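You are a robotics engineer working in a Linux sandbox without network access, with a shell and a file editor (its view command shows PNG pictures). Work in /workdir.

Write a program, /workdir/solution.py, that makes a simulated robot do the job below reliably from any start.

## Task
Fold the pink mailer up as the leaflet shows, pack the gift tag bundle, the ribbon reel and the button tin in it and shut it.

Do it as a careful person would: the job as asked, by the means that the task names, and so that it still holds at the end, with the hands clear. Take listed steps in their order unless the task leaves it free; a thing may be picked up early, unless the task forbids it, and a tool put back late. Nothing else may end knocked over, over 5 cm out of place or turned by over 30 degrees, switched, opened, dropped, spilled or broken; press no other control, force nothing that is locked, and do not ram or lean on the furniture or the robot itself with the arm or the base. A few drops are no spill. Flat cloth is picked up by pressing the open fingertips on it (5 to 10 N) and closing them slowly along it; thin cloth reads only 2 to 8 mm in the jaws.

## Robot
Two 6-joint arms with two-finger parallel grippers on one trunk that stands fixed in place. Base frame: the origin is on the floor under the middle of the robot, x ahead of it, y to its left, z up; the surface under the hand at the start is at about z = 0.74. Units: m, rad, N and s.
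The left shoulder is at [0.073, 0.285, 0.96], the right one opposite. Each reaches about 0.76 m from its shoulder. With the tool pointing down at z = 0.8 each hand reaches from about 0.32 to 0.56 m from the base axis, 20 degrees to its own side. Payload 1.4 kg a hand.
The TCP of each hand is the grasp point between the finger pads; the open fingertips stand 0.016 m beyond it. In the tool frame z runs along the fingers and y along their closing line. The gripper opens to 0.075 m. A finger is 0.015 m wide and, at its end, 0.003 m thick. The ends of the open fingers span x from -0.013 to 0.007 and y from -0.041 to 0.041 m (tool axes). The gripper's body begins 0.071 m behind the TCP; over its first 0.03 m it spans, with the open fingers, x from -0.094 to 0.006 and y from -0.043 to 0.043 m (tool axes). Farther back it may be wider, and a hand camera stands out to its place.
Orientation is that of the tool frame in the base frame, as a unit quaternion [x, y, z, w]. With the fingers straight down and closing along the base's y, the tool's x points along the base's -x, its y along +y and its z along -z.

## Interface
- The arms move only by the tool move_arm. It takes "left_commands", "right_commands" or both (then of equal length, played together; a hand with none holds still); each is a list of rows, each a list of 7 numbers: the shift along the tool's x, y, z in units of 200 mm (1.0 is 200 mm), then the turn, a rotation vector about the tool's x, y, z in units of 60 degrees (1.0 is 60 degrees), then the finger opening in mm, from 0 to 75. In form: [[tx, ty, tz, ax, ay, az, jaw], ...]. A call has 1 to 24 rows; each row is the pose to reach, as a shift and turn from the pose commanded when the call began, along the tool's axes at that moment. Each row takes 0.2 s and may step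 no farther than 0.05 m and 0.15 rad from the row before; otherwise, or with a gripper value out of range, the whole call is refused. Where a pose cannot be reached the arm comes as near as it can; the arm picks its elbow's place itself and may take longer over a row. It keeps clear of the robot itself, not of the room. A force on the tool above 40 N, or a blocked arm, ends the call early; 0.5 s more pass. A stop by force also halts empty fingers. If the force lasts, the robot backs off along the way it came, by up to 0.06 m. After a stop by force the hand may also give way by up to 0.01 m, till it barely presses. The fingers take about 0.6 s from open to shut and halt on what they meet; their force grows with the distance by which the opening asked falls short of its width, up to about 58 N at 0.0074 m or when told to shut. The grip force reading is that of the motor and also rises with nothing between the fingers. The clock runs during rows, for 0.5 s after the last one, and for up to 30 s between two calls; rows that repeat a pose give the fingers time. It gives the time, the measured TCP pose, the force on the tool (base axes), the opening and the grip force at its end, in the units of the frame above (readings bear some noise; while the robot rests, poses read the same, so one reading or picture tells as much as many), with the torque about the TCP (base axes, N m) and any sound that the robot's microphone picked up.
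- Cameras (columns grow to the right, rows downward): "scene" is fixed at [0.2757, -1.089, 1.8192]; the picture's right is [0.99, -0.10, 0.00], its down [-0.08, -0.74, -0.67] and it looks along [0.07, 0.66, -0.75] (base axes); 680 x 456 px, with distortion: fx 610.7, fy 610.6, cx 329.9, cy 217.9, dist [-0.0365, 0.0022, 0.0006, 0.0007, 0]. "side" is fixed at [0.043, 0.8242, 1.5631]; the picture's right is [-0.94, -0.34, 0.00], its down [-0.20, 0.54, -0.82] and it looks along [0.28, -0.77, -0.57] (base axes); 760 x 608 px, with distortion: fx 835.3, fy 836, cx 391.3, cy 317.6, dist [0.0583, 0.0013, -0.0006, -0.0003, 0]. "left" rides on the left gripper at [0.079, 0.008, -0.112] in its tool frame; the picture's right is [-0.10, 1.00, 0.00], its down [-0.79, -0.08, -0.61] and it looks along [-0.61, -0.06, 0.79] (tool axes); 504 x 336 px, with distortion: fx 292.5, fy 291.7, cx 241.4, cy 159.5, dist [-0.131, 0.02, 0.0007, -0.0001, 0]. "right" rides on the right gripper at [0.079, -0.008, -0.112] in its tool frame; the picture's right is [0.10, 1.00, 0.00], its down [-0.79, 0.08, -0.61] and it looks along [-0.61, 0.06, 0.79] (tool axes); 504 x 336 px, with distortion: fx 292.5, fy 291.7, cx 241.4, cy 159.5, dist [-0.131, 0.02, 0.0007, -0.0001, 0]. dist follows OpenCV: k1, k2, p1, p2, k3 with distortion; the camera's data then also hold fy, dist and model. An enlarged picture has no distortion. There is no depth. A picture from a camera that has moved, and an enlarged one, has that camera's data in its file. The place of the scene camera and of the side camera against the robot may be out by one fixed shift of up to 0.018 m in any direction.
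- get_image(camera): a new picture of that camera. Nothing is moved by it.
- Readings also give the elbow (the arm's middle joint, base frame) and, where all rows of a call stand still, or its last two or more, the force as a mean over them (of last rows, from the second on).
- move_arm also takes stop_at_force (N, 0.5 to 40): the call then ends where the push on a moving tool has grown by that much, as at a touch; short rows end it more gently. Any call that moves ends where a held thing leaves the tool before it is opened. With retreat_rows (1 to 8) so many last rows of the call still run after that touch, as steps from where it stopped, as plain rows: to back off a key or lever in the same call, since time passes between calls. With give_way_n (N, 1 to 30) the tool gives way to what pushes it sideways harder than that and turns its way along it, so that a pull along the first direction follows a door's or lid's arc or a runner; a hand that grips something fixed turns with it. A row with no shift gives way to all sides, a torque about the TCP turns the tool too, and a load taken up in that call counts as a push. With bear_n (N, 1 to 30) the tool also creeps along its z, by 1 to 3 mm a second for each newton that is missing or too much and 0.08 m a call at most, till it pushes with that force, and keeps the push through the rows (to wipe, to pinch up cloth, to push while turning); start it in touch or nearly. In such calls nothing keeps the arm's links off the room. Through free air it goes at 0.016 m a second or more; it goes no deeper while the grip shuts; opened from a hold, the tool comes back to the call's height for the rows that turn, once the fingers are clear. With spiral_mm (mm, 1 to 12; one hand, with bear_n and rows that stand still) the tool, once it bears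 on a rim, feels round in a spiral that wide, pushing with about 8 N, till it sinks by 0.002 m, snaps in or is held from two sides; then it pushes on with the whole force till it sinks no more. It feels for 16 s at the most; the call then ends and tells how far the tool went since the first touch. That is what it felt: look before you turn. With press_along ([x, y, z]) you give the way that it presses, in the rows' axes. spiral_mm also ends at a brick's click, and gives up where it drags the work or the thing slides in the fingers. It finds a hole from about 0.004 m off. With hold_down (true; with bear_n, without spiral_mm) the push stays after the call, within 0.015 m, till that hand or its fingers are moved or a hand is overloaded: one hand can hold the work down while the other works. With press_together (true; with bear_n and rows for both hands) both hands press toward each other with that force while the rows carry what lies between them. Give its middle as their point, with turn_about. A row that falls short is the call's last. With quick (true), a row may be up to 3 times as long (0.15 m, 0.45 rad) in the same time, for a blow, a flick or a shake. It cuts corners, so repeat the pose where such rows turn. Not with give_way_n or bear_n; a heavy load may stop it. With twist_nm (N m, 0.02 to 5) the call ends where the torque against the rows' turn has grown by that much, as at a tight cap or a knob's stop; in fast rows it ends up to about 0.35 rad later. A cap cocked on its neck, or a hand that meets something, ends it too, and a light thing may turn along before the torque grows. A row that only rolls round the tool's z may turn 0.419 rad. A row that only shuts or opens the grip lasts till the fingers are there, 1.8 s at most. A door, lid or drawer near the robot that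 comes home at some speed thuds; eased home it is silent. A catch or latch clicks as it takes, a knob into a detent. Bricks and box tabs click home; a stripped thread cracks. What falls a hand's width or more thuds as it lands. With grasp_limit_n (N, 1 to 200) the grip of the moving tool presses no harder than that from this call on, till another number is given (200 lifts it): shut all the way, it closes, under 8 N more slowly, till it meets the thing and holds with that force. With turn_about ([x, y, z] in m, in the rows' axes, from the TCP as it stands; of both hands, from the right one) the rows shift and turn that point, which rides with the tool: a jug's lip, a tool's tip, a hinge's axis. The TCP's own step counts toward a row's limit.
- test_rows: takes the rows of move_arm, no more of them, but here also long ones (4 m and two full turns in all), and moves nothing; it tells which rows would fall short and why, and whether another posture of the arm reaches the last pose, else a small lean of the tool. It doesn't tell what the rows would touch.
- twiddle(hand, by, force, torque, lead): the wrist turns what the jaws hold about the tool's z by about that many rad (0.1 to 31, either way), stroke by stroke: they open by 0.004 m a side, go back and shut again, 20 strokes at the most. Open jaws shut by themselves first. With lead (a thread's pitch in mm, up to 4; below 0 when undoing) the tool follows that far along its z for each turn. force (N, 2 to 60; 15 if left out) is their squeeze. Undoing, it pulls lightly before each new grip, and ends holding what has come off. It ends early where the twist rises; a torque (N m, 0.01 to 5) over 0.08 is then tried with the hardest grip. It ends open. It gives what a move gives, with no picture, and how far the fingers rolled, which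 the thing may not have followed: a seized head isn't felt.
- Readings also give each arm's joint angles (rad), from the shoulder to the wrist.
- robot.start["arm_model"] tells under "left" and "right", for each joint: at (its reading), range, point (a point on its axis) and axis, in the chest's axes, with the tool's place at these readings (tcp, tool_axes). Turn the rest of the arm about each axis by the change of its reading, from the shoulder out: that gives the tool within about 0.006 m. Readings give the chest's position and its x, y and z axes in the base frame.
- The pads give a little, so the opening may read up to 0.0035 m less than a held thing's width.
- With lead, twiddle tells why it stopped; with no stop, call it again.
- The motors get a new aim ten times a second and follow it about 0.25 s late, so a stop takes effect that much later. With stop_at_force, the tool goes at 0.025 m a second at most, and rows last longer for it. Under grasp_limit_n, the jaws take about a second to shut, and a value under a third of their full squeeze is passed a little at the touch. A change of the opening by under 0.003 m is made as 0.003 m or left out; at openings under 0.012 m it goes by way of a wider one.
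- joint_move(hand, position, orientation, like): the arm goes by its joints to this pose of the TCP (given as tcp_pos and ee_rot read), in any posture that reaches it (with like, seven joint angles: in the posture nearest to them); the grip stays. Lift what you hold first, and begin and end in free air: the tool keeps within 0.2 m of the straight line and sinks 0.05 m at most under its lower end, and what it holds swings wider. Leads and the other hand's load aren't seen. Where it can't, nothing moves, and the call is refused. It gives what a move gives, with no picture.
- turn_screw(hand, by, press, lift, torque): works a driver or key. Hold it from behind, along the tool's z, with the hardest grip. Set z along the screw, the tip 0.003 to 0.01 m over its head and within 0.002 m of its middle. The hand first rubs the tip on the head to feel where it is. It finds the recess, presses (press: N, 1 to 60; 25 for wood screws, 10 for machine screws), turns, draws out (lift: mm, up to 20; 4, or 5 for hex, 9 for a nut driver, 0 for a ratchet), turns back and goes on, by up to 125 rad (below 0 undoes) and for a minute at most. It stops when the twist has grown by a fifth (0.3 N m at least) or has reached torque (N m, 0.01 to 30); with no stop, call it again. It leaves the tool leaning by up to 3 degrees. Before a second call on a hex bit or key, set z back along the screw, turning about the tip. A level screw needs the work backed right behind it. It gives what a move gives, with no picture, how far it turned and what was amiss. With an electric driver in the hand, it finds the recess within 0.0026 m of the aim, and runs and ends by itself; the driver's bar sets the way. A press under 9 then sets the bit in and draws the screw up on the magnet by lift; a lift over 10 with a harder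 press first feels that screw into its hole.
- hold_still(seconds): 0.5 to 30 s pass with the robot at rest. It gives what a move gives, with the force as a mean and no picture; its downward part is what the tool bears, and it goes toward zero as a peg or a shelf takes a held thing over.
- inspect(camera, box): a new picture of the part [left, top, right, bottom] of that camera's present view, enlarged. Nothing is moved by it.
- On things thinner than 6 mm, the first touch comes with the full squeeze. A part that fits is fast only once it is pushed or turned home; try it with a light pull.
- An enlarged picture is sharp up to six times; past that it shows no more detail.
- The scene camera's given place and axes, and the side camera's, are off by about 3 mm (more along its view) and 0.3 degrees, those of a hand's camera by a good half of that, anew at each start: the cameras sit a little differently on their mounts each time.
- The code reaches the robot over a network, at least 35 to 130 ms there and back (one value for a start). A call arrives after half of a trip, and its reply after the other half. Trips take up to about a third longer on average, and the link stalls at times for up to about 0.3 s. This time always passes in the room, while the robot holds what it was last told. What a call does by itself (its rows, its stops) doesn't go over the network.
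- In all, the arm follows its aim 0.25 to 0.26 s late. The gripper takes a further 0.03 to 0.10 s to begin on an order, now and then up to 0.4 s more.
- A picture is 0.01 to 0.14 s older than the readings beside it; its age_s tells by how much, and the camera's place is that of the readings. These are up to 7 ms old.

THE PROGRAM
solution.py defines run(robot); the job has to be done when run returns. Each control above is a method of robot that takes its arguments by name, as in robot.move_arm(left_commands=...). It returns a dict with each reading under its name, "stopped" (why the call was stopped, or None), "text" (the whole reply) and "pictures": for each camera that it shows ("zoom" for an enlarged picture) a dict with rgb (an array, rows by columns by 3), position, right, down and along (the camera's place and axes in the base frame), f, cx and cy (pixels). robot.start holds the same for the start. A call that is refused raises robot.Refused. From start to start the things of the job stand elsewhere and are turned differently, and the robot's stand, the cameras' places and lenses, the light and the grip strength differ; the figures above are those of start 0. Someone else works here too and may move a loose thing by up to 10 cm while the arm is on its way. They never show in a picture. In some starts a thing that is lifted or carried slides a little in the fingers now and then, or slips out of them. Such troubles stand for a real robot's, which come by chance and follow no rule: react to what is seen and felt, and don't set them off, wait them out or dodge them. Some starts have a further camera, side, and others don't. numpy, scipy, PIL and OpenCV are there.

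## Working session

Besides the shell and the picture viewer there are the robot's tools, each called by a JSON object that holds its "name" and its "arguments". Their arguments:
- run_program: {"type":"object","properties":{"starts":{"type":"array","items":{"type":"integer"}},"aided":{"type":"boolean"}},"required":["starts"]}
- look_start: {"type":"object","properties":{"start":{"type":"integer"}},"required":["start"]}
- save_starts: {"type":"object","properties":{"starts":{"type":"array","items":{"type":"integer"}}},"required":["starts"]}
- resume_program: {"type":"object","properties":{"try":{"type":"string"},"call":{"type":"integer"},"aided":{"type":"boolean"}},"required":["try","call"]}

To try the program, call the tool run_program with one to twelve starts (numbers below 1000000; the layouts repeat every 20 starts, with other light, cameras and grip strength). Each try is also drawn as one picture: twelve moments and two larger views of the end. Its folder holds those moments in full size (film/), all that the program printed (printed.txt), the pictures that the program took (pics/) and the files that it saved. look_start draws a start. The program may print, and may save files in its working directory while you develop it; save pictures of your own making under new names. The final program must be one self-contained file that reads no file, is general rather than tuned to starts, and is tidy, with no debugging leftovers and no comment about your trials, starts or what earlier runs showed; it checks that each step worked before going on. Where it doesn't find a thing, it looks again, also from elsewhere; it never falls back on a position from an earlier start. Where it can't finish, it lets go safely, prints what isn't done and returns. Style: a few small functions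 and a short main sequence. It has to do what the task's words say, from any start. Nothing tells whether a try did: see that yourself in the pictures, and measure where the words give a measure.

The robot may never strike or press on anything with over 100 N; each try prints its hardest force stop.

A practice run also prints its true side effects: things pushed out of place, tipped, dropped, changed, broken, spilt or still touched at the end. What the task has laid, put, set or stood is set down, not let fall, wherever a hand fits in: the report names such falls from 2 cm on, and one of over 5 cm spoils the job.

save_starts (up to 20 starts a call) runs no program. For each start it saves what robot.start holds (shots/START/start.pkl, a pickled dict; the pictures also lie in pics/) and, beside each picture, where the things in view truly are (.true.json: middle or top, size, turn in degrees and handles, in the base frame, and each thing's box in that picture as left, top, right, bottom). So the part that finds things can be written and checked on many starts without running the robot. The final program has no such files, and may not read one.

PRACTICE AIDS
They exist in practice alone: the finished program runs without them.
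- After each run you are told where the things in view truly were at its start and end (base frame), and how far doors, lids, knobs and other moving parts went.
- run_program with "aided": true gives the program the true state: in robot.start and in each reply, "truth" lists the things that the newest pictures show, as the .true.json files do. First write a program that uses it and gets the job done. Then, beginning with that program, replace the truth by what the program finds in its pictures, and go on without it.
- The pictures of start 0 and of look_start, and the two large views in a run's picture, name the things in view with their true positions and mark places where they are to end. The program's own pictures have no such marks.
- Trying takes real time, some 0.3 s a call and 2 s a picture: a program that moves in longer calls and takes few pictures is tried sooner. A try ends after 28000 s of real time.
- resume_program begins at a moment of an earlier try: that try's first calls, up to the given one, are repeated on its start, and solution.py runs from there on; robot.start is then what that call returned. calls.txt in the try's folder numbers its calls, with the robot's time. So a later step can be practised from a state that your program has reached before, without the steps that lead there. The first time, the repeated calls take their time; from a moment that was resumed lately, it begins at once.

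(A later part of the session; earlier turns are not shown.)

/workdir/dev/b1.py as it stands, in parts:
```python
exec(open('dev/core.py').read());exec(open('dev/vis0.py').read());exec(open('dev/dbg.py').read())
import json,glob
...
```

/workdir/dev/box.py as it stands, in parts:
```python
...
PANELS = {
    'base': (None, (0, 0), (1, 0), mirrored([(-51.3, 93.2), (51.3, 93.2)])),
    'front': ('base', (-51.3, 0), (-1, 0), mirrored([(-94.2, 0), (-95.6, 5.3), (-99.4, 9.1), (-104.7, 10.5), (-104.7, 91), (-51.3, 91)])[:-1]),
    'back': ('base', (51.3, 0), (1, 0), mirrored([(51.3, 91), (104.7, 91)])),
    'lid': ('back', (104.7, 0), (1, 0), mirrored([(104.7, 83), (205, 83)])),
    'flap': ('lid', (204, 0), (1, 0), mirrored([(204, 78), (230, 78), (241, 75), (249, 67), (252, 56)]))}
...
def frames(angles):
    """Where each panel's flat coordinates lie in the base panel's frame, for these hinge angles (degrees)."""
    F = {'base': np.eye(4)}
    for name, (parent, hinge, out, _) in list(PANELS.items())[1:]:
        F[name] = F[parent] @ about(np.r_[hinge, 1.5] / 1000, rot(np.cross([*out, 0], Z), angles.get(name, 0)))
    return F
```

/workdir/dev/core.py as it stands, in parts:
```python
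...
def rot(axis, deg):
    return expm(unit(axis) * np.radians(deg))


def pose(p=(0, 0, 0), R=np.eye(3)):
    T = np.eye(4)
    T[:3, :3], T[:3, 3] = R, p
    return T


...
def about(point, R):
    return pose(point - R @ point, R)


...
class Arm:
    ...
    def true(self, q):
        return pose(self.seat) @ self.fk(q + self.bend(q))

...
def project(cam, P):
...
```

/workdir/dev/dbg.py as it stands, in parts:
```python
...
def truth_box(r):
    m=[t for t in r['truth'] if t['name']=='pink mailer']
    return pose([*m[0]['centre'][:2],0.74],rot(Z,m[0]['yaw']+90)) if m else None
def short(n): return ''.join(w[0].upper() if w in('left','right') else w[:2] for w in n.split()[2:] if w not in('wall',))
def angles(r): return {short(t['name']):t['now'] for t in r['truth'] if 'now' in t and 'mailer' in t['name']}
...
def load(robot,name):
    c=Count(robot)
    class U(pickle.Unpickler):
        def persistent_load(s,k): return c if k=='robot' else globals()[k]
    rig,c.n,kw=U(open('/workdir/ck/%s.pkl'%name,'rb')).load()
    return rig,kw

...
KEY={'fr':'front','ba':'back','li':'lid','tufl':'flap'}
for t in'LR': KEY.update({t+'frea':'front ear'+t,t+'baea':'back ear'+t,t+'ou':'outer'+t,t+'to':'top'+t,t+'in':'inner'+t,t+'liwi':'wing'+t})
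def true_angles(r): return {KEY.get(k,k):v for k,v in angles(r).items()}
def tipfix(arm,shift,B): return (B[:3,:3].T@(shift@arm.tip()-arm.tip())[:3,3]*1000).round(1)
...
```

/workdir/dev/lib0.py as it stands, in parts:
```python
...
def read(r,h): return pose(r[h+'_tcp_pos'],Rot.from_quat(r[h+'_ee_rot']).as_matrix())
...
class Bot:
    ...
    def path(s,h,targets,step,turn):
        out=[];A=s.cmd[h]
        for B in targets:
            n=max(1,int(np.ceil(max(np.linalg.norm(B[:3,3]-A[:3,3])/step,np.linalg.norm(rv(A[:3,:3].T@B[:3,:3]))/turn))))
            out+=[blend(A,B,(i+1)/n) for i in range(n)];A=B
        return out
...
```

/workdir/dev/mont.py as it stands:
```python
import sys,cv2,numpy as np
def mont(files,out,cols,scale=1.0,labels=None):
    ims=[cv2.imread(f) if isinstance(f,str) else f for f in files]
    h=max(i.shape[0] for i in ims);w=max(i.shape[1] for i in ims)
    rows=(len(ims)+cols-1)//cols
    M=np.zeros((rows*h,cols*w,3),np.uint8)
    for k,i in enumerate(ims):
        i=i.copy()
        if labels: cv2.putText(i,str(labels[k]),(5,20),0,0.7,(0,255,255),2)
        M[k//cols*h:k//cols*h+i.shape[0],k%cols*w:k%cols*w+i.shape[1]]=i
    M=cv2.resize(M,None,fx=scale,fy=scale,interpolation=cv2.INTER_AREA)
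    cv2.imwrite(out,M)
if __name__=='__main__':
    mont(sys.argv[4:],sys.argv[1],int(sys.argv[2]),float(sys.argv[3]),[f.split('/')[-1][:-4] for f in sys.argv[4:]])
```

```bash
cd /workdir; cat dev/vis.py dev/cal.py dev/geo.py dev/off.py dev/mk.sh dev/last.py dev/e10.py
```

```text
def within(outline, p):
    """Which of the points p lie inside a polygon."""
    a = np.array(outline) / 1000
    b = np.roll(a, -1, 0)
    y = p[:, 1:2]
    x = a[:, 0] + (y - a[:, 1]) * (b[:, 0] - a[:, 0]) / (b[:, 1] - a[:, 1] + 1e-12)
    return (((a[:, 1] > y) != (b[:, 1] > y)) & (p[:, :1] < x)).sum(1) % 2 == 1


def rim(outline, step=0.004):
    """Points along a polygon and their outward normals."""
    corners = np.array(outline) / 1000
    P, N = [], []
    for a, b in zip(corners, np.roll(corners, -1, 0)):
        n = int(np.linalg.norm(b - a) / step)
        P += [a + (b - a) * (i + 0.5) / n for i in range(n)]
        N += [unit([(b - a)[1], (a - b)[0]])] * n if n else []
    P, N = np.array(P), np.array(N)
    N[within(outline, P + 1e-4 * N)] *= -1
    return np.c_[P, 0 * P[:, 0]], np.c_[N, 0 * N[:, 0]]


def make_rims():
    """Per panel: rim points, their normals, and which of them lie on a crease."""
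    rims = {}
    for name, panel in PANELS.items():
        P, N = rim(panel[3])
        crease = np.any([within(other[3], P + 0.0005 * N) for other in PANELS.values()], 0)
        rims[name] = P, N, crease
    return rims


RIMS = make_rims()


def hangs_on(name, hinge):
    return name is not None and (name == hinge or hangs_on(PANELS[name][0], hinge))


def first_hit(eye, P, F):
    """How far along the rays from eye to P (1 at P) the nearest panel lies."""
    best = np.full(len(P), np.inf)
    for name, T in F.items():
        e, p = app(inv(T), eye), app(inv(T), P)
        t = (e[2] - CARD / 2) / (e[2] - p[:, 2] + 1e-12)
        hit = (t > 0) & within(PANELS[name][3], e + t[:, None] * (p - e))
        best[hit] = np.minimum(best[hit], t[hit])
    return best


def edges_seen(eye, B, angles):
    """The card's edges that show from eye: panel, place, normal, and whether more card lies behind them."""
    F = {name: B @ T for name, T in frames(angles).items()}
    parts = []
    for name, T in F.items():
        P, N, crease = RIMS[name]
        e = app(inv(T), eye)
        P = P + Z * CARD * (e[2] > 0)
        square = np.abs(e[2] - P[:, 2]) > 0.12 * np.linalg.norm(e - P, axis=1)
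        parts.append((np.full(len(P), name, object), app(T, P), N @ T[:3, :3].T, np.cross(Z, N) @ T[:3, :3].T, crease, square))
    names, P, N, along, crease, square = (np.concatenate(x) for x in zip(*parts))
    far = np.linalg.norm(P - eye, axis=1)
    across = np.cross(along, P - eye)
    shown = (first_hit(eye, P - 0.002 * N, F) - 1) * far > -0.004
    N = across * (np.sign((across * N).sum(1)) / np.linalg.norm(across, axis=1))[:, None]
    beyond = first_hit(eye, P + 0.004 * N, F)
    backed = np.isfinite(beyond)
    keep = square & shown & ~(backed & (crease | ((beyond - 1) * far < 0.008)))
    return names[keep], P[keep], N[keep], backed[keep]


def redness(rgb):
    f = cv2.GaussianBlur(rgb.astype(np.float32), (0, 0), 0.7)
    return f[..., 0] - f[..., 1]


def pink(rgb):
    """Where a picture shows the mailer's colour."""
    r, g, b = np.moveaxis(cv2.GaussianBlur(rgb.astype(np.float32), (0, 0), 1.0), -1, 0)
    return (r - g > 0.12 * r + 4) & (r - g < 0.5 * r) & (b - g > -0.3 * (r - g)) & (b < r)


def carried(cam, T):
    """The camera after the rigid motion T."""
    return {**cam, 'position': app(T, cam['position']), **{k: T[:3, :3] @ cam[k] for k in ('right', 'down', 'along')}}


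def ahead(cam, P):
    V = P - cam['position']
    return V @ cam['along'] > 0.6 * np.linalg.norm(V, axis=-1)


def sample(image, u):
    u = u.astype(np.float32)
    return cv2.remap(image, u[..., 0], u[..., 1], cv2.INTER_LINEAR, borderValue=np.nan)


def match_edges(cam, B, angles, reach):
    """Looks across each expected edge for the real one. Per edge point: its panel, its place,
    the direction across it, the shift found (m), whether one was found, and the size of a pixel there."""
    names, P, N, backed = edges_seen(cam['position'], B, angles)
    H, W = cam['red'].shape
    keep = ahead(cam, P) & (np.abs(project(cam, P) - [W / 2, H / 2]) < [W / 2 - 3, H / 2 - 3]).all(1)
    if keep.sum() < 5:
        return None
    names, P, N, backed = names[keep], P[keep], N[keep], backed[keep]
    pixel = np.maximum((P - cam['position']) @ cam['along'] / cam['f'], 0.0004)
    s = np.arange(-reach - 0.004, reach + 0.004, 0.0003)
    profile = sample(cam['red'], project(cam, P[:, None] + N[:, None] * s[:, None]))
    k = int(np.clip(np.median(pixel) * 1.5 / 0.0003, 2, 8))
    inner, outer, s = profile[:, :-2 * k], profile[:, 2 * k:], s[k:-k]
    step = np.nan_to_num(np.where(backed[:, None], np.abs(inner - outer), inner - outer) / (np.maximum(inner, outer).clip(0) + 12))
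    best = np.argmax(step * (1 - 0.5 * (s / (reach + 0.001)) ** 2).clip(0) * (np.nan_to_num(inner) > 0.3 * cam['level']), 1)
    near = (np.abs(np.arange(len(s)) - best[:, None]) <= k) * np.nan_to_num(np.abs(inner - outer)) ** 3
    found = step[np.arange(len(P)), best] > np.where(backed, 0.12, 0.25)
    return names, P, N, near @ s / (near.sum(1) + 1e-9), found, pixel


def fit_mailer(cams, B, angles, loose, slack=(0.01, 0.1), reaches=(0.012, 0.008, 0.005, 0.003, 0.002)):
    """Fits the mailer's place and its loose hinges {name: doubt in degrees} to the pictures. Each camera may be off by
    its 'doubt'. Gives the place, the angles, the cameras' corrections and information, and the share of each panel's edge found."""
    hinges = list(loose)
    m = 3 + len(hinges)
    sigma = np.r_[slack[0], slack[0], slack[1], np.radians([loose[h] for h in hinges]),
                  np.concatenate([np.repeat(c['doubt'], 3) for c in cams])]
    x = np.zeros(len(sigma))

    def state():
        return (nudge(np.r_[x[:2], 0, 0, 0, x[2]], B[:3, 3]) @ B,
                {**angles, **{h: angles.get(h, 0) + np.degrees(d) for h, d in zip(hinges, x[3:])}},
                [nudge(x[m + 6 * i:m + 6 * i + 6], c['pivot']) for i, c in enumerate(cams)])
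    for reach in reaches:
        place, now, shifts = state()
        F, rows = frames(now), []
        for i, (cam, shift) in enumerate(zip(cams, shifts)):
            seen = match_edges(carried(cam, shift), place, now, reach)
            if seen is None:
                continue
            names, P, N, d, found, pixel = seen
            J = np.zeros((len(P), len(x)))
            J[:, :2], J[:, 2] = N[:, :2], np.cross(P - place[:3, 3], N)[:, 2]
            for j, h in enumerate(hinges):
                T, (_, at, out, _) = place @ F[h], PANELS[h]
                moved = np.isin(names, [n for n in PANELS if hangs_on(n, h)])
                J[:, 3 + j] = moved * (np.cross(P - app(T, np.r_[at, 1.5] / 1000), N) @ T[:3, :3] @ np.cross([*out, 0], Z))
            J[:, m + 6 * i:m + 6 * i + 6] = -np.c_[N, np.cross(P - app(shift, cam['pivot']), N)]
            rows.append((names, J, d + J @ x, found, pixel))
        if not rows:
            return B, angles, shifts, np.diag(sigma ** -2), {}
        names, J, d, found, pixel = (np.concatenate(r) for r in zip(*rows))
        scale = np.maximum(reach / 4, 0.0003 + 0.5 * pixel)
        for _ in range(6):
            w = found / (1 + ((d - J @ x) / scale) ** 2) ** 2 / (2 * scale) ** 2
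            info = J.T @ (J * w[:, None]) + np.diag(sigma ** -2)
            x = np.linalg.solve(info, J.T @ (w * d))
    good = found & (np.abs(d - J @ x) < 2 * scale)
    return (*state(), info, {n: (good[names == n].sum(), (names == n).sum()) for n in set(names)})


def table_map(cam, image, xs, ys, z):
    """The picture laid out on a level plane: rows run along x, columns along y; NaN where it isn't seen."""
    P = np.stack([*np.meshgrid(xs, ys, indexing='ij'), np.full((len(xs), len(ys)), z)], -1)
    return sample(image.astype(np.float32), np.where(ahead(cam, P)[..., None], project(cam, P), -9))


def find_blank(cams, near=None):
    """The flat blank's rough place, by its colour and outline."""
    cell, n = 0.004, 70
    centre, span, turns = ((0.42, 0, 0), (0.3, 0.4), np.arange(-180, 180, 4)) if near is None else (
        near[:3, 3], (0.13, 0.13), np.degrees(logm(near)[2]) + np.arange(-40, 41, 2))
    xs, ys = (c + np.arange(-s - n * cell, s + n * cell, cell) for c, s in zip(centre, span))
    score = 0
    for cam in cams:
        mask = np.where(pink(cam['rgb']), 1, np.where(cam['rgb'].max(2) < 55, -0.15, -0.6))
        score = score + np.nan_to_num(table_map(cam, mask, xs, ys, TABLE + CARD))
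    best = (-np.inf,)
    for turn in turns:
        shape = np.zeros((2 * n + 1, 2 * n + 1), np.float32)
        for panel in PANELS.values():
            p = np.array(panel[3]) / 1000 / cell @ rot(Z, turn)[:2, :2].T + n
            cv2.fillPoly(shape, [np.int32(p[:, ::-1] * 16)], 1, shift=4)
        shape = 1.6 * shape - 0.6 * cv2.dilate(shape, np.ones((9, 9)))
        _, value, _, (j, i) = cv2.minMaxLoc(cv2.matchTemplate(score.astype(np.float32), shape, cv2.TM_CCORR))
        best = max(best, (value / shape.clip(0).sum(), xs[i + n], ys[j + n], turn))
    return pose([best[1], best[2], TABLE], rot(Z, best[3])), best[0]


def prepared(cam, doubt, pivot):
    cam = {**cam, **{k: np.array(cam[k], float) for k in ('position', 'right', 'down', 'along')}}
    red, mask = redness(cam['rgb']), pink(cam['rgb'])
    return {**cam, 'red': red, 'level': np.median(red[mask]) if mask.any() else 40, 'doubt': doubt, 'pivot': pivot}


TABLE = 0.74
def heading(B):
    return np.degrees(logm(B)[2])


def tilted(yaw, ahead=0, left=0):
    """Fingers down, turned by yaw, then pointing so many degrees ahead and to the left."""
    return rot(-Y, ahead) @ rot(X, left) @ rot(Z, yaw) @ DOWN


def easy(arm, p, yaw=0, lean=0):
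    """The fingertip at p, leaning away from the shoulder by lean degrees, or more where the reach asks for it."""
    out = np.r_[(p - arm.points[0])[:2], 0]
    lean = np.clip((np.linalg.norm(out) + 0.5 * (p[2] - TABLE) - 0.44) / 0.0042, lean, 55)
    return pose(p, rot(np.cross(out, Z), lean) @ rot(Z, yaw) @ DOWN)


class Eyes:
    """The cameras, and what their pictures of the flat blank tell about the arms' true joint angles."""

    def __init__(self, rig):
        self.rig = rig
        self.fixed = {k: prepared(c, (0.012, 0.006), c['position']) for k, c in rig.robot.start['pictures'].items() if k not in SIDES}
        self.shift = {k: np.eye(4) for k in self.fixed}
        self.views, self.places = [], []

    def hand(self, arm, doubt=(0.002, 0.008)):
        reply = self.rig.robot.get_image(camera=arm.side)
        self.last = reply
        cam = prepared(reply['pictures'][arm.side], doubt, None)
        cam = carried(cam, arm.true(arm.q) @ arm.mount @ inv(arm.read))
        return {**cam, 'pivot': cam['position']}

    def zoom(self, name, P, doubt=(0.001, 0.001)):
        """An enlarged picture, from a fixed camera, of the points P."""
        cam = self.fixed[name]
        size = np.array(cam['red'].shape[::-1])
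        u = project(carried(cam, self.shift[name]), P).clip(0, size)
        if np.ptp(u, axis=0).min() < 20:
            return None
        self.last = self.rig.robot.inspect(camera=name, box=[int(x) for x in (*u.min(0), *u.max(0))])
        cam = carried(prepared(self.last['pictures']['zoom'], doubt, None), self.shift[name])
        return {**cam, 'pivot': cam['position']}

    def sight(self, arm):
        """Notes where the hand's camera truly is against the flat blank."""
        cam = self.hand(arm, (0.015, 0.06))
        B = self.places[-1]
        for guess in (B, find_blank([cam], B)[0]):
            _, _, (shift,), info, share = fit_mailer([cam], guess, {}, {}, (1e-6, 1e-6), (0.025, 0.016, 0.01, 0.006, 0.004, 0.002, 0.002))
            good, every = np.sum([(0, 1), *share.values()], 0)
            print('   sight', arm.side, good, every)
            if good > 50 and good > 0.5 * every:
                T = inv(guess) @ shift @ arm.true(arm.q) @ arm.mount
                turn = np.kron(np.eye(2), guess[:3, :3])
                doubt = turn.T @ np.linalg.inv(info)[3:, 3:] @ turn + np.diag(np.repeat([0.0007, 0.003], 3) ** 2)
                self.views.append((arm, arm.q, len(self.places) - 1, T, app(inv(guess) @ shift, cam['pivot']), np.linalg.inv(np.linalg.cholesky(doubt))))
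                return True
        return False

    def calibrate(self):
        """Finds the joints' offsets, the cameras' seats and the blank's places that best explain all sights."""
        arms, start = self.rig.arms, list(self.places)
        sigma = np.r_[np.tile(np.r_[0.01, 0.012, 0.012, 0.05, 0.04, 0.03, 0.012, 0.012, 0.008, [0.0016] * 3, [0.003] * 3], 2), np.tile([0.03, 0.03, 0.1], len(start))]

        def misfit(x):
            x = x * sigma
            for arm, part in zip(arms, x[:30].reshape(2, 15)):
                arm.offset, arm.seat, arm.mount = part[:6], part[6:9], nudge(part[9:], np.array([0.079, 0, -0.112]))
            self.places = [nudge(np.r_[d[:2], 0, 0, 0, d[2]], B[:3, 3]) @ B for d, B in zip(x[30:].reshape(-1, 3), start)]
            out = [x / sigma]
            for arm, q, k, T, pivot, weight in self.views:
                D = inv(self.places[k]) @ arm.true(q) @ arm.mount @ inv(T)
                out.append(weight @ np.r_[app(D, pivot) - pivot, logm(D)])
            return np.concatenate(out)
        r = misfit(least_squares(misfit, np.zeros(len(sigma)), loss='soft_l1', f_scale=2).x)
        print('   calib', [(np.degrees(a.offset).round(1).tolist(), (a.seat * 1000).round().tolist()) for a in arms], r[len(sigma):].reshape(-1, 6).std(1).round(1), bp(self.places[-1]))
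        for arm in arms:
            arm.goal = arm.tip()
        return self.places[-1]


def survey(rig, eyes, B, views):
    """Looks at the flat blank from several sides with both hands and gives its place."""
    eyes.places.append(B)
    for p, yaw, lean, left in views:
        poses = {}
        for a in rig.arms:
            T = easy(a, B[:3, 3] + np.multiply(p, [1, a.sign, 1]) / 1000, yaw * a.sign, lean)
            poses[a] = about(T[:3, 3], rot(X, -left * a.sign)) @ T
        rig.move(poses, free=True)
        for a in rig.arms:
            eyes.sight(a)
        B = eyes.calibrate()
    return B


def drag(rig, B, target):
    """Slides the flat blank over the table under two fingertips."""
    def spots(T, z):
        return {a: easy(a, app(T, [0.02, 0.105 * a.sign, z]), 0, 25) for a in rig.arms}
    press = {a: -4 * Z for a in rig.arms}
    rig.move(spots(B, 0.03), jaw={a: 0 for a in rig.arms}, free=True)
    rig.move(spots(B, 0.003), step=0.01)
    rig.move(spots(B, 0.003), push=press)
    steps = [spots(T, 0.003) for T in divide(B, [target], 0.015, 0.1)]
    way = {a: unit((steps[-1][a] - a.goal)[:3, 3] + 1e-6) for a in rig.arms}
    rig.move({a: [s[a] for s in steps] for a in rig.arms}, push={a: press[a] + 1.5 * way[a] for a in rig.arms})
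    p = [a.tip()[:3, 3] for a in rig.arms]
    rig.move(spots(target, 0.04))
    v = unit((p[0] - p[1]) * [1, 1, 0])
    return pose(np.r_[(p[0] + p[1])[:2] / 2, TABLE], np.c_[np.cross(v, Z), v, Z]) @ pose([-0.02, 0, 0])
def line(a,b,r,n): return [[*(np.array(a,float)+(np.array(b,float)-a)*s),r] for s in np.linspace(0,1,n)]
def tool_spheres(jaw,sign):
    S=[]
    for s in(1,-1):
        for z in(1.5,5,9,14,20,27,35,44,54,64,73):
            r=np.interp(z,[0,28,55,75],[3,6.5,15,22])/2;back=np.interp(z,[0,28,55,66,73],[-7.5,-31,-55,-70,-98]);y=s*(jaw/2+r)
            S+=line([6-r,y,-z],[back+r,y,-z],r,int((6-back)/(2.2*r))+2)
    nf=len(S)
    for x in(-82,-57,-31,-6):
        for y in(-30,0,30): S.append([x,y,-95,13])
    S+=line([-44,0,-125],[-44,0,-195],29,4)+[[-84,0,-118,15]]+line([-10,0,-144],[80,8*sign,-144],6,8)+[[88,8*sign,-142,17]]
    return np.array(S)/1000,nf
def spheres(a,q,jaw):
    T,P,A=a.chain(q);T=T@TIP;S,nf=tool_spheres(jaw,a.sign);S[:,:3]=app(T,S[:,:3])
    W=app(T,[-.044,0,-.184]);out=A[4]*np.sign(A[4]@(P[4]-W))
    f=unit(P[2]-P[3])
    E=line(W+out*.045,W+out*.075,0.03,2)+line(P[3]-A[3]*.012,P[3]+A[3]*.012,.034,2)+line(P[3]+f*.04,P[2],.035,7)
    lab=['finger']*nf+['rail']*12+['cyl']*5+['cam']*9+['j5']*2+['j4']*2+['fore']*7
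    return np.vstack([S,E]),lab
def clearance(S1,S2):
    D=np.linalg.norm(S1[:,None,:3]-S2[None,:,:3],axis=2)-S1[:,None,3]-S2[None,:,3]
    i,j=np.unravel_index(D.argmin(),D.shape);return D[i,j],i,j
def panel_dist(S,B,ang):
    out={}
    for n,F in frames(ang).items():
        p=app(inv(B@F),S[:,:3])*1000;poly=np.array(PANELS[n][3],np.float32)
        d=np.array([max(0,-cv2.pointPolygonTest(poly,(float(a),float(b)),True)) for a,b in p[:,:2]])
        out[n]=np.hypot(d,p[:,2]-1.5)-1.5-S[:,3]*1000
    return out
def check(rig,B,poses,ang={},label='',near=12):
    """poses {arm:(T,jaw)}"""
    SS={};s=label
    for a,(T,jaw) in poses.items():
        q,e=a.ik(T,np.radians([-40*a.sign,50,90,40,90,0]),tool=TIP);S,lab=spheres(a,q,jaw);SS[a]=S
        s+=' | %s'%a.side[0].upper()
        if e[0]>.001 or e[1]>.02: s+=' UNREACH(%.0fmm %.0fdeg)'%(e[0]*1e3,np.degrees(e[1]))
        m=np.degrees(np.minimum(q-a.range[:,0],a.range[:,1]-q));
        if m.min()<18: s+=' J%d:%.0f'%(m.argmin()+1,m.min())
        h=(S[:,2]-S[:,3]-.74)*1000;h[:lab.index('rail')//2][:8]=99;k=[i for i in range(len(S)) if lab[i]!='finger'];i=k[h[k].argmin()]
        if h[i]<30: s+=' table:%s %.0f'%(lab[i],h[i])
        d=(np.hypot(np.maximum(S[:,0]-.15,0),np.maximum(np.abs(S[:,2]-.895)-.025,0))-S[:,3])*1000
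        if d.min()<35: s+=' slab:%s %.0f'%(lab[d.argmin()],d.min())
        for n,d in panel_dist(S,B,ang).items():
            i=d.argmin()
            if d[i]<near: s+=' %s:%s@%.0f %.0f'%(n,lab[i],-1000*app(inv(T),S[i,:3])[2],d[i])
    if len(SS)==2:
        d,i,j=clearance(*SS.values());s+=' || arms %.0f %s/%s'%(d*1000,lab[i],lab[j])
    print(s)
def margin(a,T):
    """least joint margin in degrees (negative: beyond), ignoring limits in IK"""
    q0,_=a.ik(T,np.radians([-40*a.sign,50,90,40,90,0]),tool=TIP)
    q,e=a.ik(T,q0,limits=False,tool=TIP)
    if e[0]>.002 or e[1]>.03: return -99
    return np.degrees(np.minimum(q-a.range[:,0],a.range[:,1]-q)).min()
for f in('core','box','vis','cal','job','dbg','geo'): exec(open('/workdir/dev/%s.py'%f).read())
class FakeRobot:
    start=pickle.load(open('/workdir/shots/1/start.pkl','rb'));Refused=None
rig=Rig(FakeRobot);L,R=rig.arms
#!/bin/bash
cd /workdir/dev; cat core.py box.py vis.py cal.py job.py dbg.py "$@" > /workdir/solution.py
import glob,sys,cv2,numpy as np
sys.path.insert(0,'/workdir/dev')
from mont import mont
d=sorted(glob.glob('/workdir/runs/*'))[-1] if len(sys.argv)<4 else glob.glob('/workdir/runs/'+sys.argv[3]+'*')[0]
f=sorted(glob.glob(d+'/pics/*%s*.png'%sys.argv[1]))[-int(sys.argv[2]):]
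g=lambda i:(255*(i/255.)**0.75).astype(np.uint8)
ims=[g(cv2.imread(x)) for x in f];ims=[cv2.resize(i,None,fx=min(600/i.shape[1],450/i.shape[0]),fy=min(600/i.shape[1],450/i.shape[0]),interpolation=cv2.INTER_AREA) for i in ims]
mont(ims,'/tmp/m.png',2 if len(f)<5 else 3,1.0 if len(f)<5 else 0.8,[x.split('/')[-1][:-4] for x in f])
def run(robot):
    rig=Rig(Count(robot));eyes=Eyes(rig);L,R=rig.arms;Bt=truth_box(robot.start);print('true',bp(Bt))
    B,v=find_blank(eyes.fixed.values());print(bp(B),v)
    rig.move({a:easy(a,np.array([.31,B[1,3]/2+.17*a.sign,.93])) for a in rig.arms},free=True)
    B=survey(rig,eyes,B,[((-40,110,130),-20,10,0),((0,110,80),-70,20,0)])
    x0=float(np.clip(Bt[0,3]+.02,.345,.41))
    B=drag(rig,B,pose([x0,0,TABLE]));print('dragged',bp(B))
    B=survey(rig,eyes,B,[((-30,110,80),0,0,40),((-40,120,70),35,0,0),((40,100,50),0,35,0),((-60,100,70),-90,5,15),((-20,150,100),0,10,0),((0,70,40),-40,40,0)])
    print('true',bp(truth_box(eyes.last)))
    save(rig,'cal%d'%(Bt[0,3]*1000+.5),eyes=eyes,B=B,Bt=[Bt,truth_box(eyes.last)])
```

{"name": "resume_program", "arguments": {"try": "037_start13", "call": 67, "aided": true}}

```text
start 13: the program ran to its end; ended at 173 s after 39 calls; force stops 0; side effects: none; picture: runs/038_start13/film.png
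truly, at the start (base frame, m): pink mailer middle [0.382, 0.0, 0.741], turned -118.0 degrees; gift tag bundle middle [0.508, 0.306, 0.748], turned 60.0 degrees; pink mailer inside top [0.386, -0.002, 0.743], turned -118.0 degrees; ribbon reel middle [0.377, -0.276, 0.748], turned -35.0 degrees; button tin middle [0.462, -0.257, 0.748], turned 83.0 degrees; pink mailer front wall middle [0.314, 0.037, 0.741], turned to 0.0 degrees (shut 90.0, open 0.0); pink mailer left front ear middle [0.368, 0.135, 0.741], turned to -0.0 degrees (shut 90.0, open 0.0); pink mailer right inner wall middle [0.297, -0.158, 0.741], turned to 0.0 degrees (shut 90.0, open 0.0); pink mailer right back ear middle [0.397, -0.135, 0.741], turned to 0.0 degrees (shut 90.0, open 0.0); pink mailer right wall top middle [0.311, -0.132, 0.741], turned to 0.0 degrees (shut 90.0, open 0.0); pink mailer left outer wall middle [0.439, 0.105, 0.741], turned to -0.0 degrees (shut 90.0, open 0.0); pink mailer right lid wing middle [0.471, -0.163, 0.741], turned to 0.0 degrees (shut 90.0, open 0.0); pink mailer right outer wall middle [0.325, -0.106, 0.741], turned to -0.0 degrees (shut 90.0, open 0.0); pink mailer left wall top middle [0.453, 0.132, 0.741], turned to -0.0 degrees (shut 90.0, open 0.0); pink mailer right front ear middle [0.262, -0.063, 0.741], turned to -0.0 degrees (shut 90.0, open 0.0); pink mailer left inner wall middle [0.467, 0.157, 0.741], turned to 0.0 degrees (shut 90.0, open 0.0)
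truly, at the end (base frame, m): pink mailer middle [0.406, 0.03, 0.752], turned -95.0 degrees; gift tag bundle middle [0.508, 0.306, 0.748], turned 60.0 degrees; pink mailer inside top [0.41, 0.03, 0.753], turned -95.0 degrees; ribbon reel middle [0.377, -0.276, 0.748], turned -35.0 degrees; button tin middle [0.462, -0.257, 0.748], turned 83.0 degrees; pink mailer right inner wall middle [0.391, -0.147, 0.759], turned to 14.5 degrees (shut 90.0, open 0.0); pink mailer right wall top middle [0.392, -0.119, 0.752], turned to 0.6 degrees (shut 90.0, open 0.0); pink mailer right outer wall middle [0.395, -0.089, 0.752], turned to 0.6 degrees (shut 90.0, open 0.0); pink mailer right front ear middle [0.344, -0.076, 0.787], turned to -6.0 degrees (shut 90.0, open 0.0); pink mailer right back ear middle [0.471, -0.088, 0.743], turned to 0.1 degrees (shut 90.0, open 0.0); pink mailer right lid wing middle [0.55, -0.085, 0.747], turned to 0.0 degrees (shut 90.0, open 0.0); pink mailer left front ear middle [0.365, 0.147, 0.787], turned to -6.0 degrees (shut 90.0, open 0.0); pink mailer left inner wall middle [0.424, 0.207, 0.759], turned to 14.4 degrees (shut 90.0, open 0.0); pink mailer left wall top middle [0.42, 0.18, 0.752], turned to 0.9 degrees (shut 90.0, open 0.0); pink mailer front wall middle [0.356, 0.035, 0.788], turned to 80.4 degrees (shut 90.0, open 0.0); pink mailer back wall middle [0.483, 0.023, 0.743], turned to 14.9 degrees (shut 90.0, open 0.0)
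truly, parts that move: pink mailer front wall turns from 90 (shut) to 0 (open) degrees: 0 at the start, 0 to 145.5 on the way, 80.4 at the end; pink mailer left front ear turns from 90 (shut) to 0 (open) degrees: -0 at the start, -19.3 to 0.1 on the way, -6 at the end; pink mailer right inner wall turns from 90 (shut) to 0 (open) degrees: 0 at the start, 0 to 39.2 on the way, 14.5 at the end; pink mailer right back ear turns from 90 (shut) to 0 (open) degrees: 0 at the start, 0 to 0.1 on the way, 0.1 at the end; pink mailer right wall top turns from 90 (shut) to 0 (open) degrees: 0 at the start, 0 to 4.1 on the way, 0.6 at the end; pink mailer left outer wall turns from 90 (shut) to 0 (open) degrees: -0 at the start, -0.2 to 1 on the way, 0.1 at the end; pink mailer right lid wing turns from 90 (shut) to 0 (open) degrees: 0 at the start, 0 to 0 on the way, 0 at the end; pink mailer right outer wall turns from 90 (shut) to 0 (open) degrees: -0 at the start, -0.2 to 0.8 on the way, 0.6 at the end
   hold l tip [84.1 40.3  2.5] err [-0.9  0.3 -2.5] F [-3.6  1.6 15.2] w0.0
[look] box (397.0 10.0 -10.0) tilt 0 z 2 Lto=1 fr=12
     fit-true (-0.3 0.3 0.2) moved (-0.4 0.7 -0.1) tipfix [[0.1, -0.3, -0.9]] [137 190]
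   pushed r tip [ 11.1 -23.  140.7] err [6.7 2.  7. ] F [-8.7 -5.2 -0.7] w0.0
   pushed r tip [  2.8 -24.7 133.9] err [-1.7  0.3  0.2] F [-2.6  0.2  3.5] w0.0
[pushed] box (426.0 3.0 -9.0) tilt 63 z 48 Lin=14 Lou=1 Lto=1 ba=63 fr=22
   hold l tip [33.3 34.9  2.3] err [ 3.3 -0.1 -2.7] F [-4.4  0.7 18.3] w0.0
[look] box (397.0 8.0 -9.0) tilt 0 z 1 Lin=14 Lou=1 Lto=1 ba=4 fr=15 li=-5
     fit-true (-0.2 0.9 -0.1) moved (0.4 -1.4 0.8) tipfix [[-0.1, -0.6, -1.2]] [131 188]
   pushed r tip [-75.4 -38.8  31.2] err [-18.1 -13.8 -11.5] F [-12.5  -6.   -0.3] w0.0
   pushed r tip [-68.2 -37.6  36.2] err [-10.9 -12.6  -6.6] F [-12.6  -6.2   1.2] w0.0
[pushed] box (407.0 3.0 -2.0) tilt 0 z 1 Lin=14 Lou=1 Lto=1 Rou=1 ba=3 fr=47 li=-4
[look] box (406.0 3.0 -2.0) tilt 9 z 10 Lin=14 Lto=1 Rin=14 ba=11 fr=22
     fit-true (0.7 -0.4 -0.5) moved (10.6 -4.8 6.5) tipfix [[-0.6, 0.0, -0.4]] [ 32 175]
CHECKPOINT a2 call 93
   around r tip [-75.9 -39.   19. ] err [-1.1  1.   1. ] F [-5.  -1.2  4.1] w49.1
   shut r tip [-52.7 -34.5  35.6] err [6.  5.5 6.4] F [-1.7  1.5 -3.1] w2.6
   bent r tip [-22.1 -37.2  19.7] err [4.9 2.8 2.9] F [-4.4 -0.7  8.2] w2.6
      turn err [ 1.5 -0.9 -0.1] [-0.3, -0.23, 0.11]
[bent] box (388.0 10.0 -21.0) tilt 1 z 2 Lfrea=-19 Rfrea=-19 Rin=14 ba=14 fr=146 li=-1
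[look] box (406.0 30.0 -5.0) tilt 11 z 12 Lfrea=-6 Lin=14 Lto=1 Rfrea=-6 Rin=14 ba=15 fr=80
     fit-true (-2.6 -0.6 0.0) moved (-2.6 -0.2 1.0) tipfix [[1.4, -0.1, -3.1]] [ 81 325]
[rest] box (406.0 30.0 -5.0) tilt 11 z 12 Lfrea=-6 Lin=14 Lto=1 Rfrea=-6 Rin=14 ba=15 fr=80
CHECKPOINT a3 call 106
```

```bash
cd /workdir; python3 dev/last.py zoom 4
```

```text
(no output)
```

View /tmp/m.png

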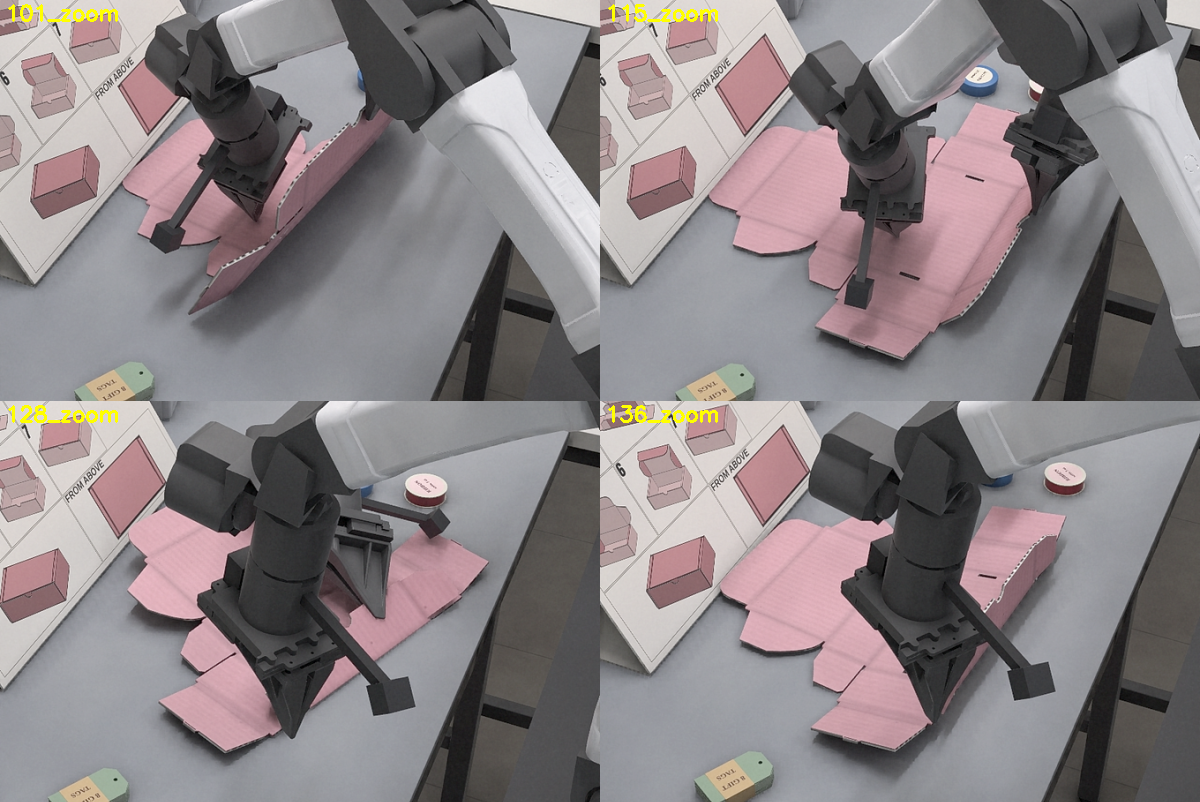

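```bash
cd /workdir
python3 - <<'E'
import re
s=open('dev/box.py').read()
s=s.replace("'base': (None, (0, 0), (1, 0),","'base': (None, (51.3, 0), (-1, 0),")
s=s.replace("""    \"\"\"Where each panel's flat coordinates lie in the base panel's frame, for these hinge angles (degrees).\"\"\"
    F = {'base': np.eye(4)}
    for name, (parent, hinge, out, _) in list(PANELS.items())[1:]:
        F[name] = F[parent] @ about(""","""    \"\"\"Where each panel lies in the mailer's frame for these hinge angles (degrees); the base's own is its tilt off the table.\"\"\"
    F = {}
    for name, (parent, hinge, out, _) in PANELS.items():
        F[name] = F.get(parent, np.eye(4)) @ about(""")
open('dev/box.py','w').write(s)
s=open('dev/dbg.py').read()
s=s.replace("""    return pose([*m[0]['centre'][:2],0.74],rot(Z,m[0]['yaw']+90)) if m else None""","""    return pose([*m[0]['centre'][:2],0.74],rot(Z,m[0]['yaw']+90))@pose([-.0513*(1-np.cos(np.radians(m[0]['tilt']))),0,0]) if m else None""")
s=s.replace("def true_angles(r): return {KEY.get(k,k):v for k,v in angles(r).items()}","def true_angles(r): return {**{KEY.get(k,k):v for k,v in angles(r).items()},**{'base':t['tilt'] for t in r['truth'] if t['name']=='pink mailer'}}")
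open('dev/dbg.py','w').write(s)
E
python3 - <<'E'
import json,glob
names=set()
for f in glob.glob('/workdir/shots/*/pics/*.true.json'):
    d=json.load(open(f))
    for t in (d if isinstance(d,list) else d.get('things',d)): names.add(t['name'])
print(sorted(names))
d=json.load(open(glob.glob('/workdir/shots/13/pics/*scene.true.json')[0]))
for t in (d if isinstance(d,list) else d.get('things',d))[:7]: print(t)
E
ls shots/13/pics; tail -5 runs/038_start13/calls.txt | cut -c1-200
```

```text
['button tin', 'cage door', 'cage side', 'gift tag bundle', 'pink mailer', 'pink mailer back wall', 'pink mailer front wall', 'pink mailer inside', 'pink mailer left back ear', 'pink mailer left front ear', 'pink mailer left inner wall', 'pink mailer left lid wing', 'pink mailer left outer wall', 'pink mailer left wall top', 'pink mailer right back ear', 'pink mailer right front ear', 'pink mailer right inner wall', 'pink mailer right lid wing', 'pink mailer right outer wall', 'pink mailer right wall top', 'ribbon reel', 'slotted stand']
{'name': 'pink mailer', 'centre': [0.382, 0.0, 0.741], 'size': [0.186, 0.103, 0.003], 'yaw': -118.0, 'tilt': 0, 'foot_top_z': [0.74, 0.743], 'box': [330, 213, 430, 276]}
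{'name': 'gift tag bundle', 'centre': [0.508, 0.306, 0.748], 'size': [0.067, 0.037, 0.016], 'yaw': 60.0, 'tilt': 0, 'foot_top_z': [0.74, 0.756], 'box': [232, 309, 273, 343]}
{'name': 'pink mailer inside', 'top': [0.386, -0.002, 0.743], 'size': [0.142, 0.076], 'yaw': -118.0}
{'name': 'ribbon reel', 'centre': [0.377, -0.276, 0.748], 'size': [0.05, 0.05, 0.016], 'yaw': -35.0, 'tilt': 0, 'foot_top_z': [0.74, 0.756], 'box': [416, 161, 432, 178]}
{'name': 'button tin', 'centre': [0.462, -0.257, 0.748], 'size': [0.048, 0.048, 0.016], 'yaw': 83.0, 'tilt': 0, 'foot_top_z': [0.74, 0.756]}
{'name': 'pink mailer front wall', 'centre': [0.314, 0.037, 0.741], 'moves': 'turns', 'axis': [0.47, 0.88, 0.0], 'pivot': [0.337, 0.024, 0.741], 'now': 0.0, 'shut_open': [90.0, 0.0], 'box': [363, 237, 448, 290]}
{'name': 'pink mailer left front ear', 'centre': [0.368, 0.135, 0.741], 'handles': [[0.38, 0.148, 0.741]], 'moves': 'turns', 'axis': [0.88, -0.47, 0.0], 'pivot': [0.356, 0.116, 0.741], 'now': -0.0, 'shut_open': [90.0, 0.0], 'box': [346, 275, 380, 296]}
000_left.json
000_left.png
000_left.true.json
000_right.json
000_right.png
000_right.true.json
000_scene.json
000_scene.png
000_scene.true.json
000_side.json
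000_side.png
000_side.true.json
102 169.3 s move_arm
103 170.8 s move_arm
104 172.8 s move_arm
105 173.0 s get_image
106 173.2 s inspect
```

View /workdir/runs/038_start13/film.png

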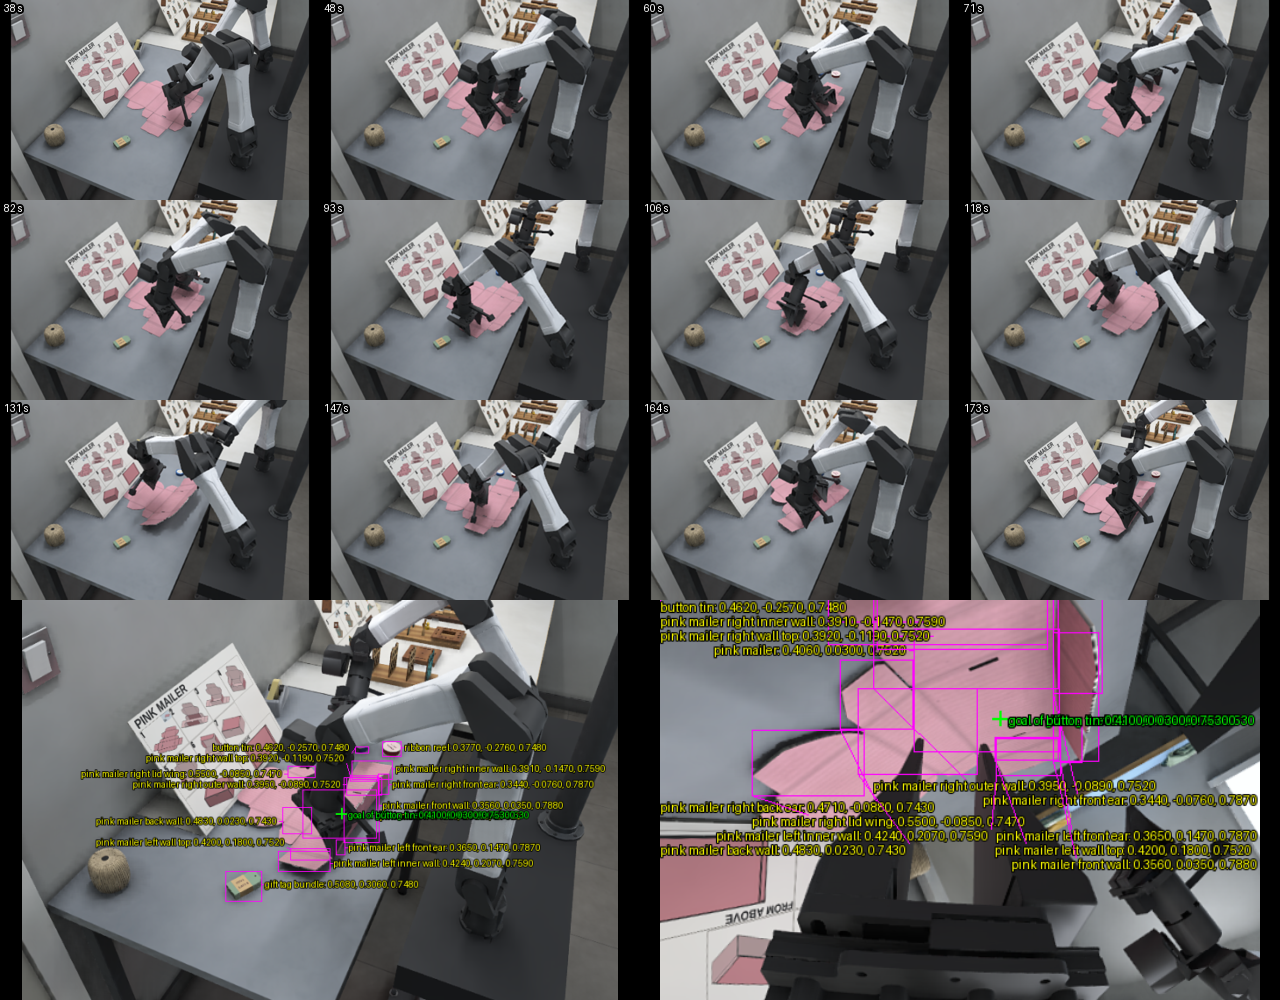

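```bash
cd /workdir; cat > /tmp/lf.py <<'E'
exec(open('/workdir/dev/off.py').read())
import sys
sys.path.insert(0,'/workdir/dev')
from mont import mont
ims=[]
for s in (13,2,5,6,10,18):
    st=pickle.load(open('/workdir/shots/%d/start.pkl'%s,'rb'))
    c=st['pictures']['scene'];c={**c,**{k:np.array(c[k],float) for k in('position','right','down','along')}}
    im=np.ascontiguousarray(c['rgb'][...,::-1])
    x0=.66 if s==13 else .61
    for lean,col in((20,(0,255,0)),):
        P=np.array([[x0,.2,.74],[x0,-.2,.74],[x0+.3*np.sin(np.radians(lean)),-.2,.74+.3*np.cos(np.radians(lean))],[x0+.3*np.sin(np.radians(lean)),.2,.74+.3*np.cos(np.radians(lean))]])
        cv2.polylines(im,[np.int32(project(c,P))],True,col,1)
    ims.append(im)
mont(ims,'/tmp/m.png',3,0.7,[str(i) for i in (13,2,5,6,10,18)])
E
python3 /tmp/lf.py
```

```text
(no output)
```

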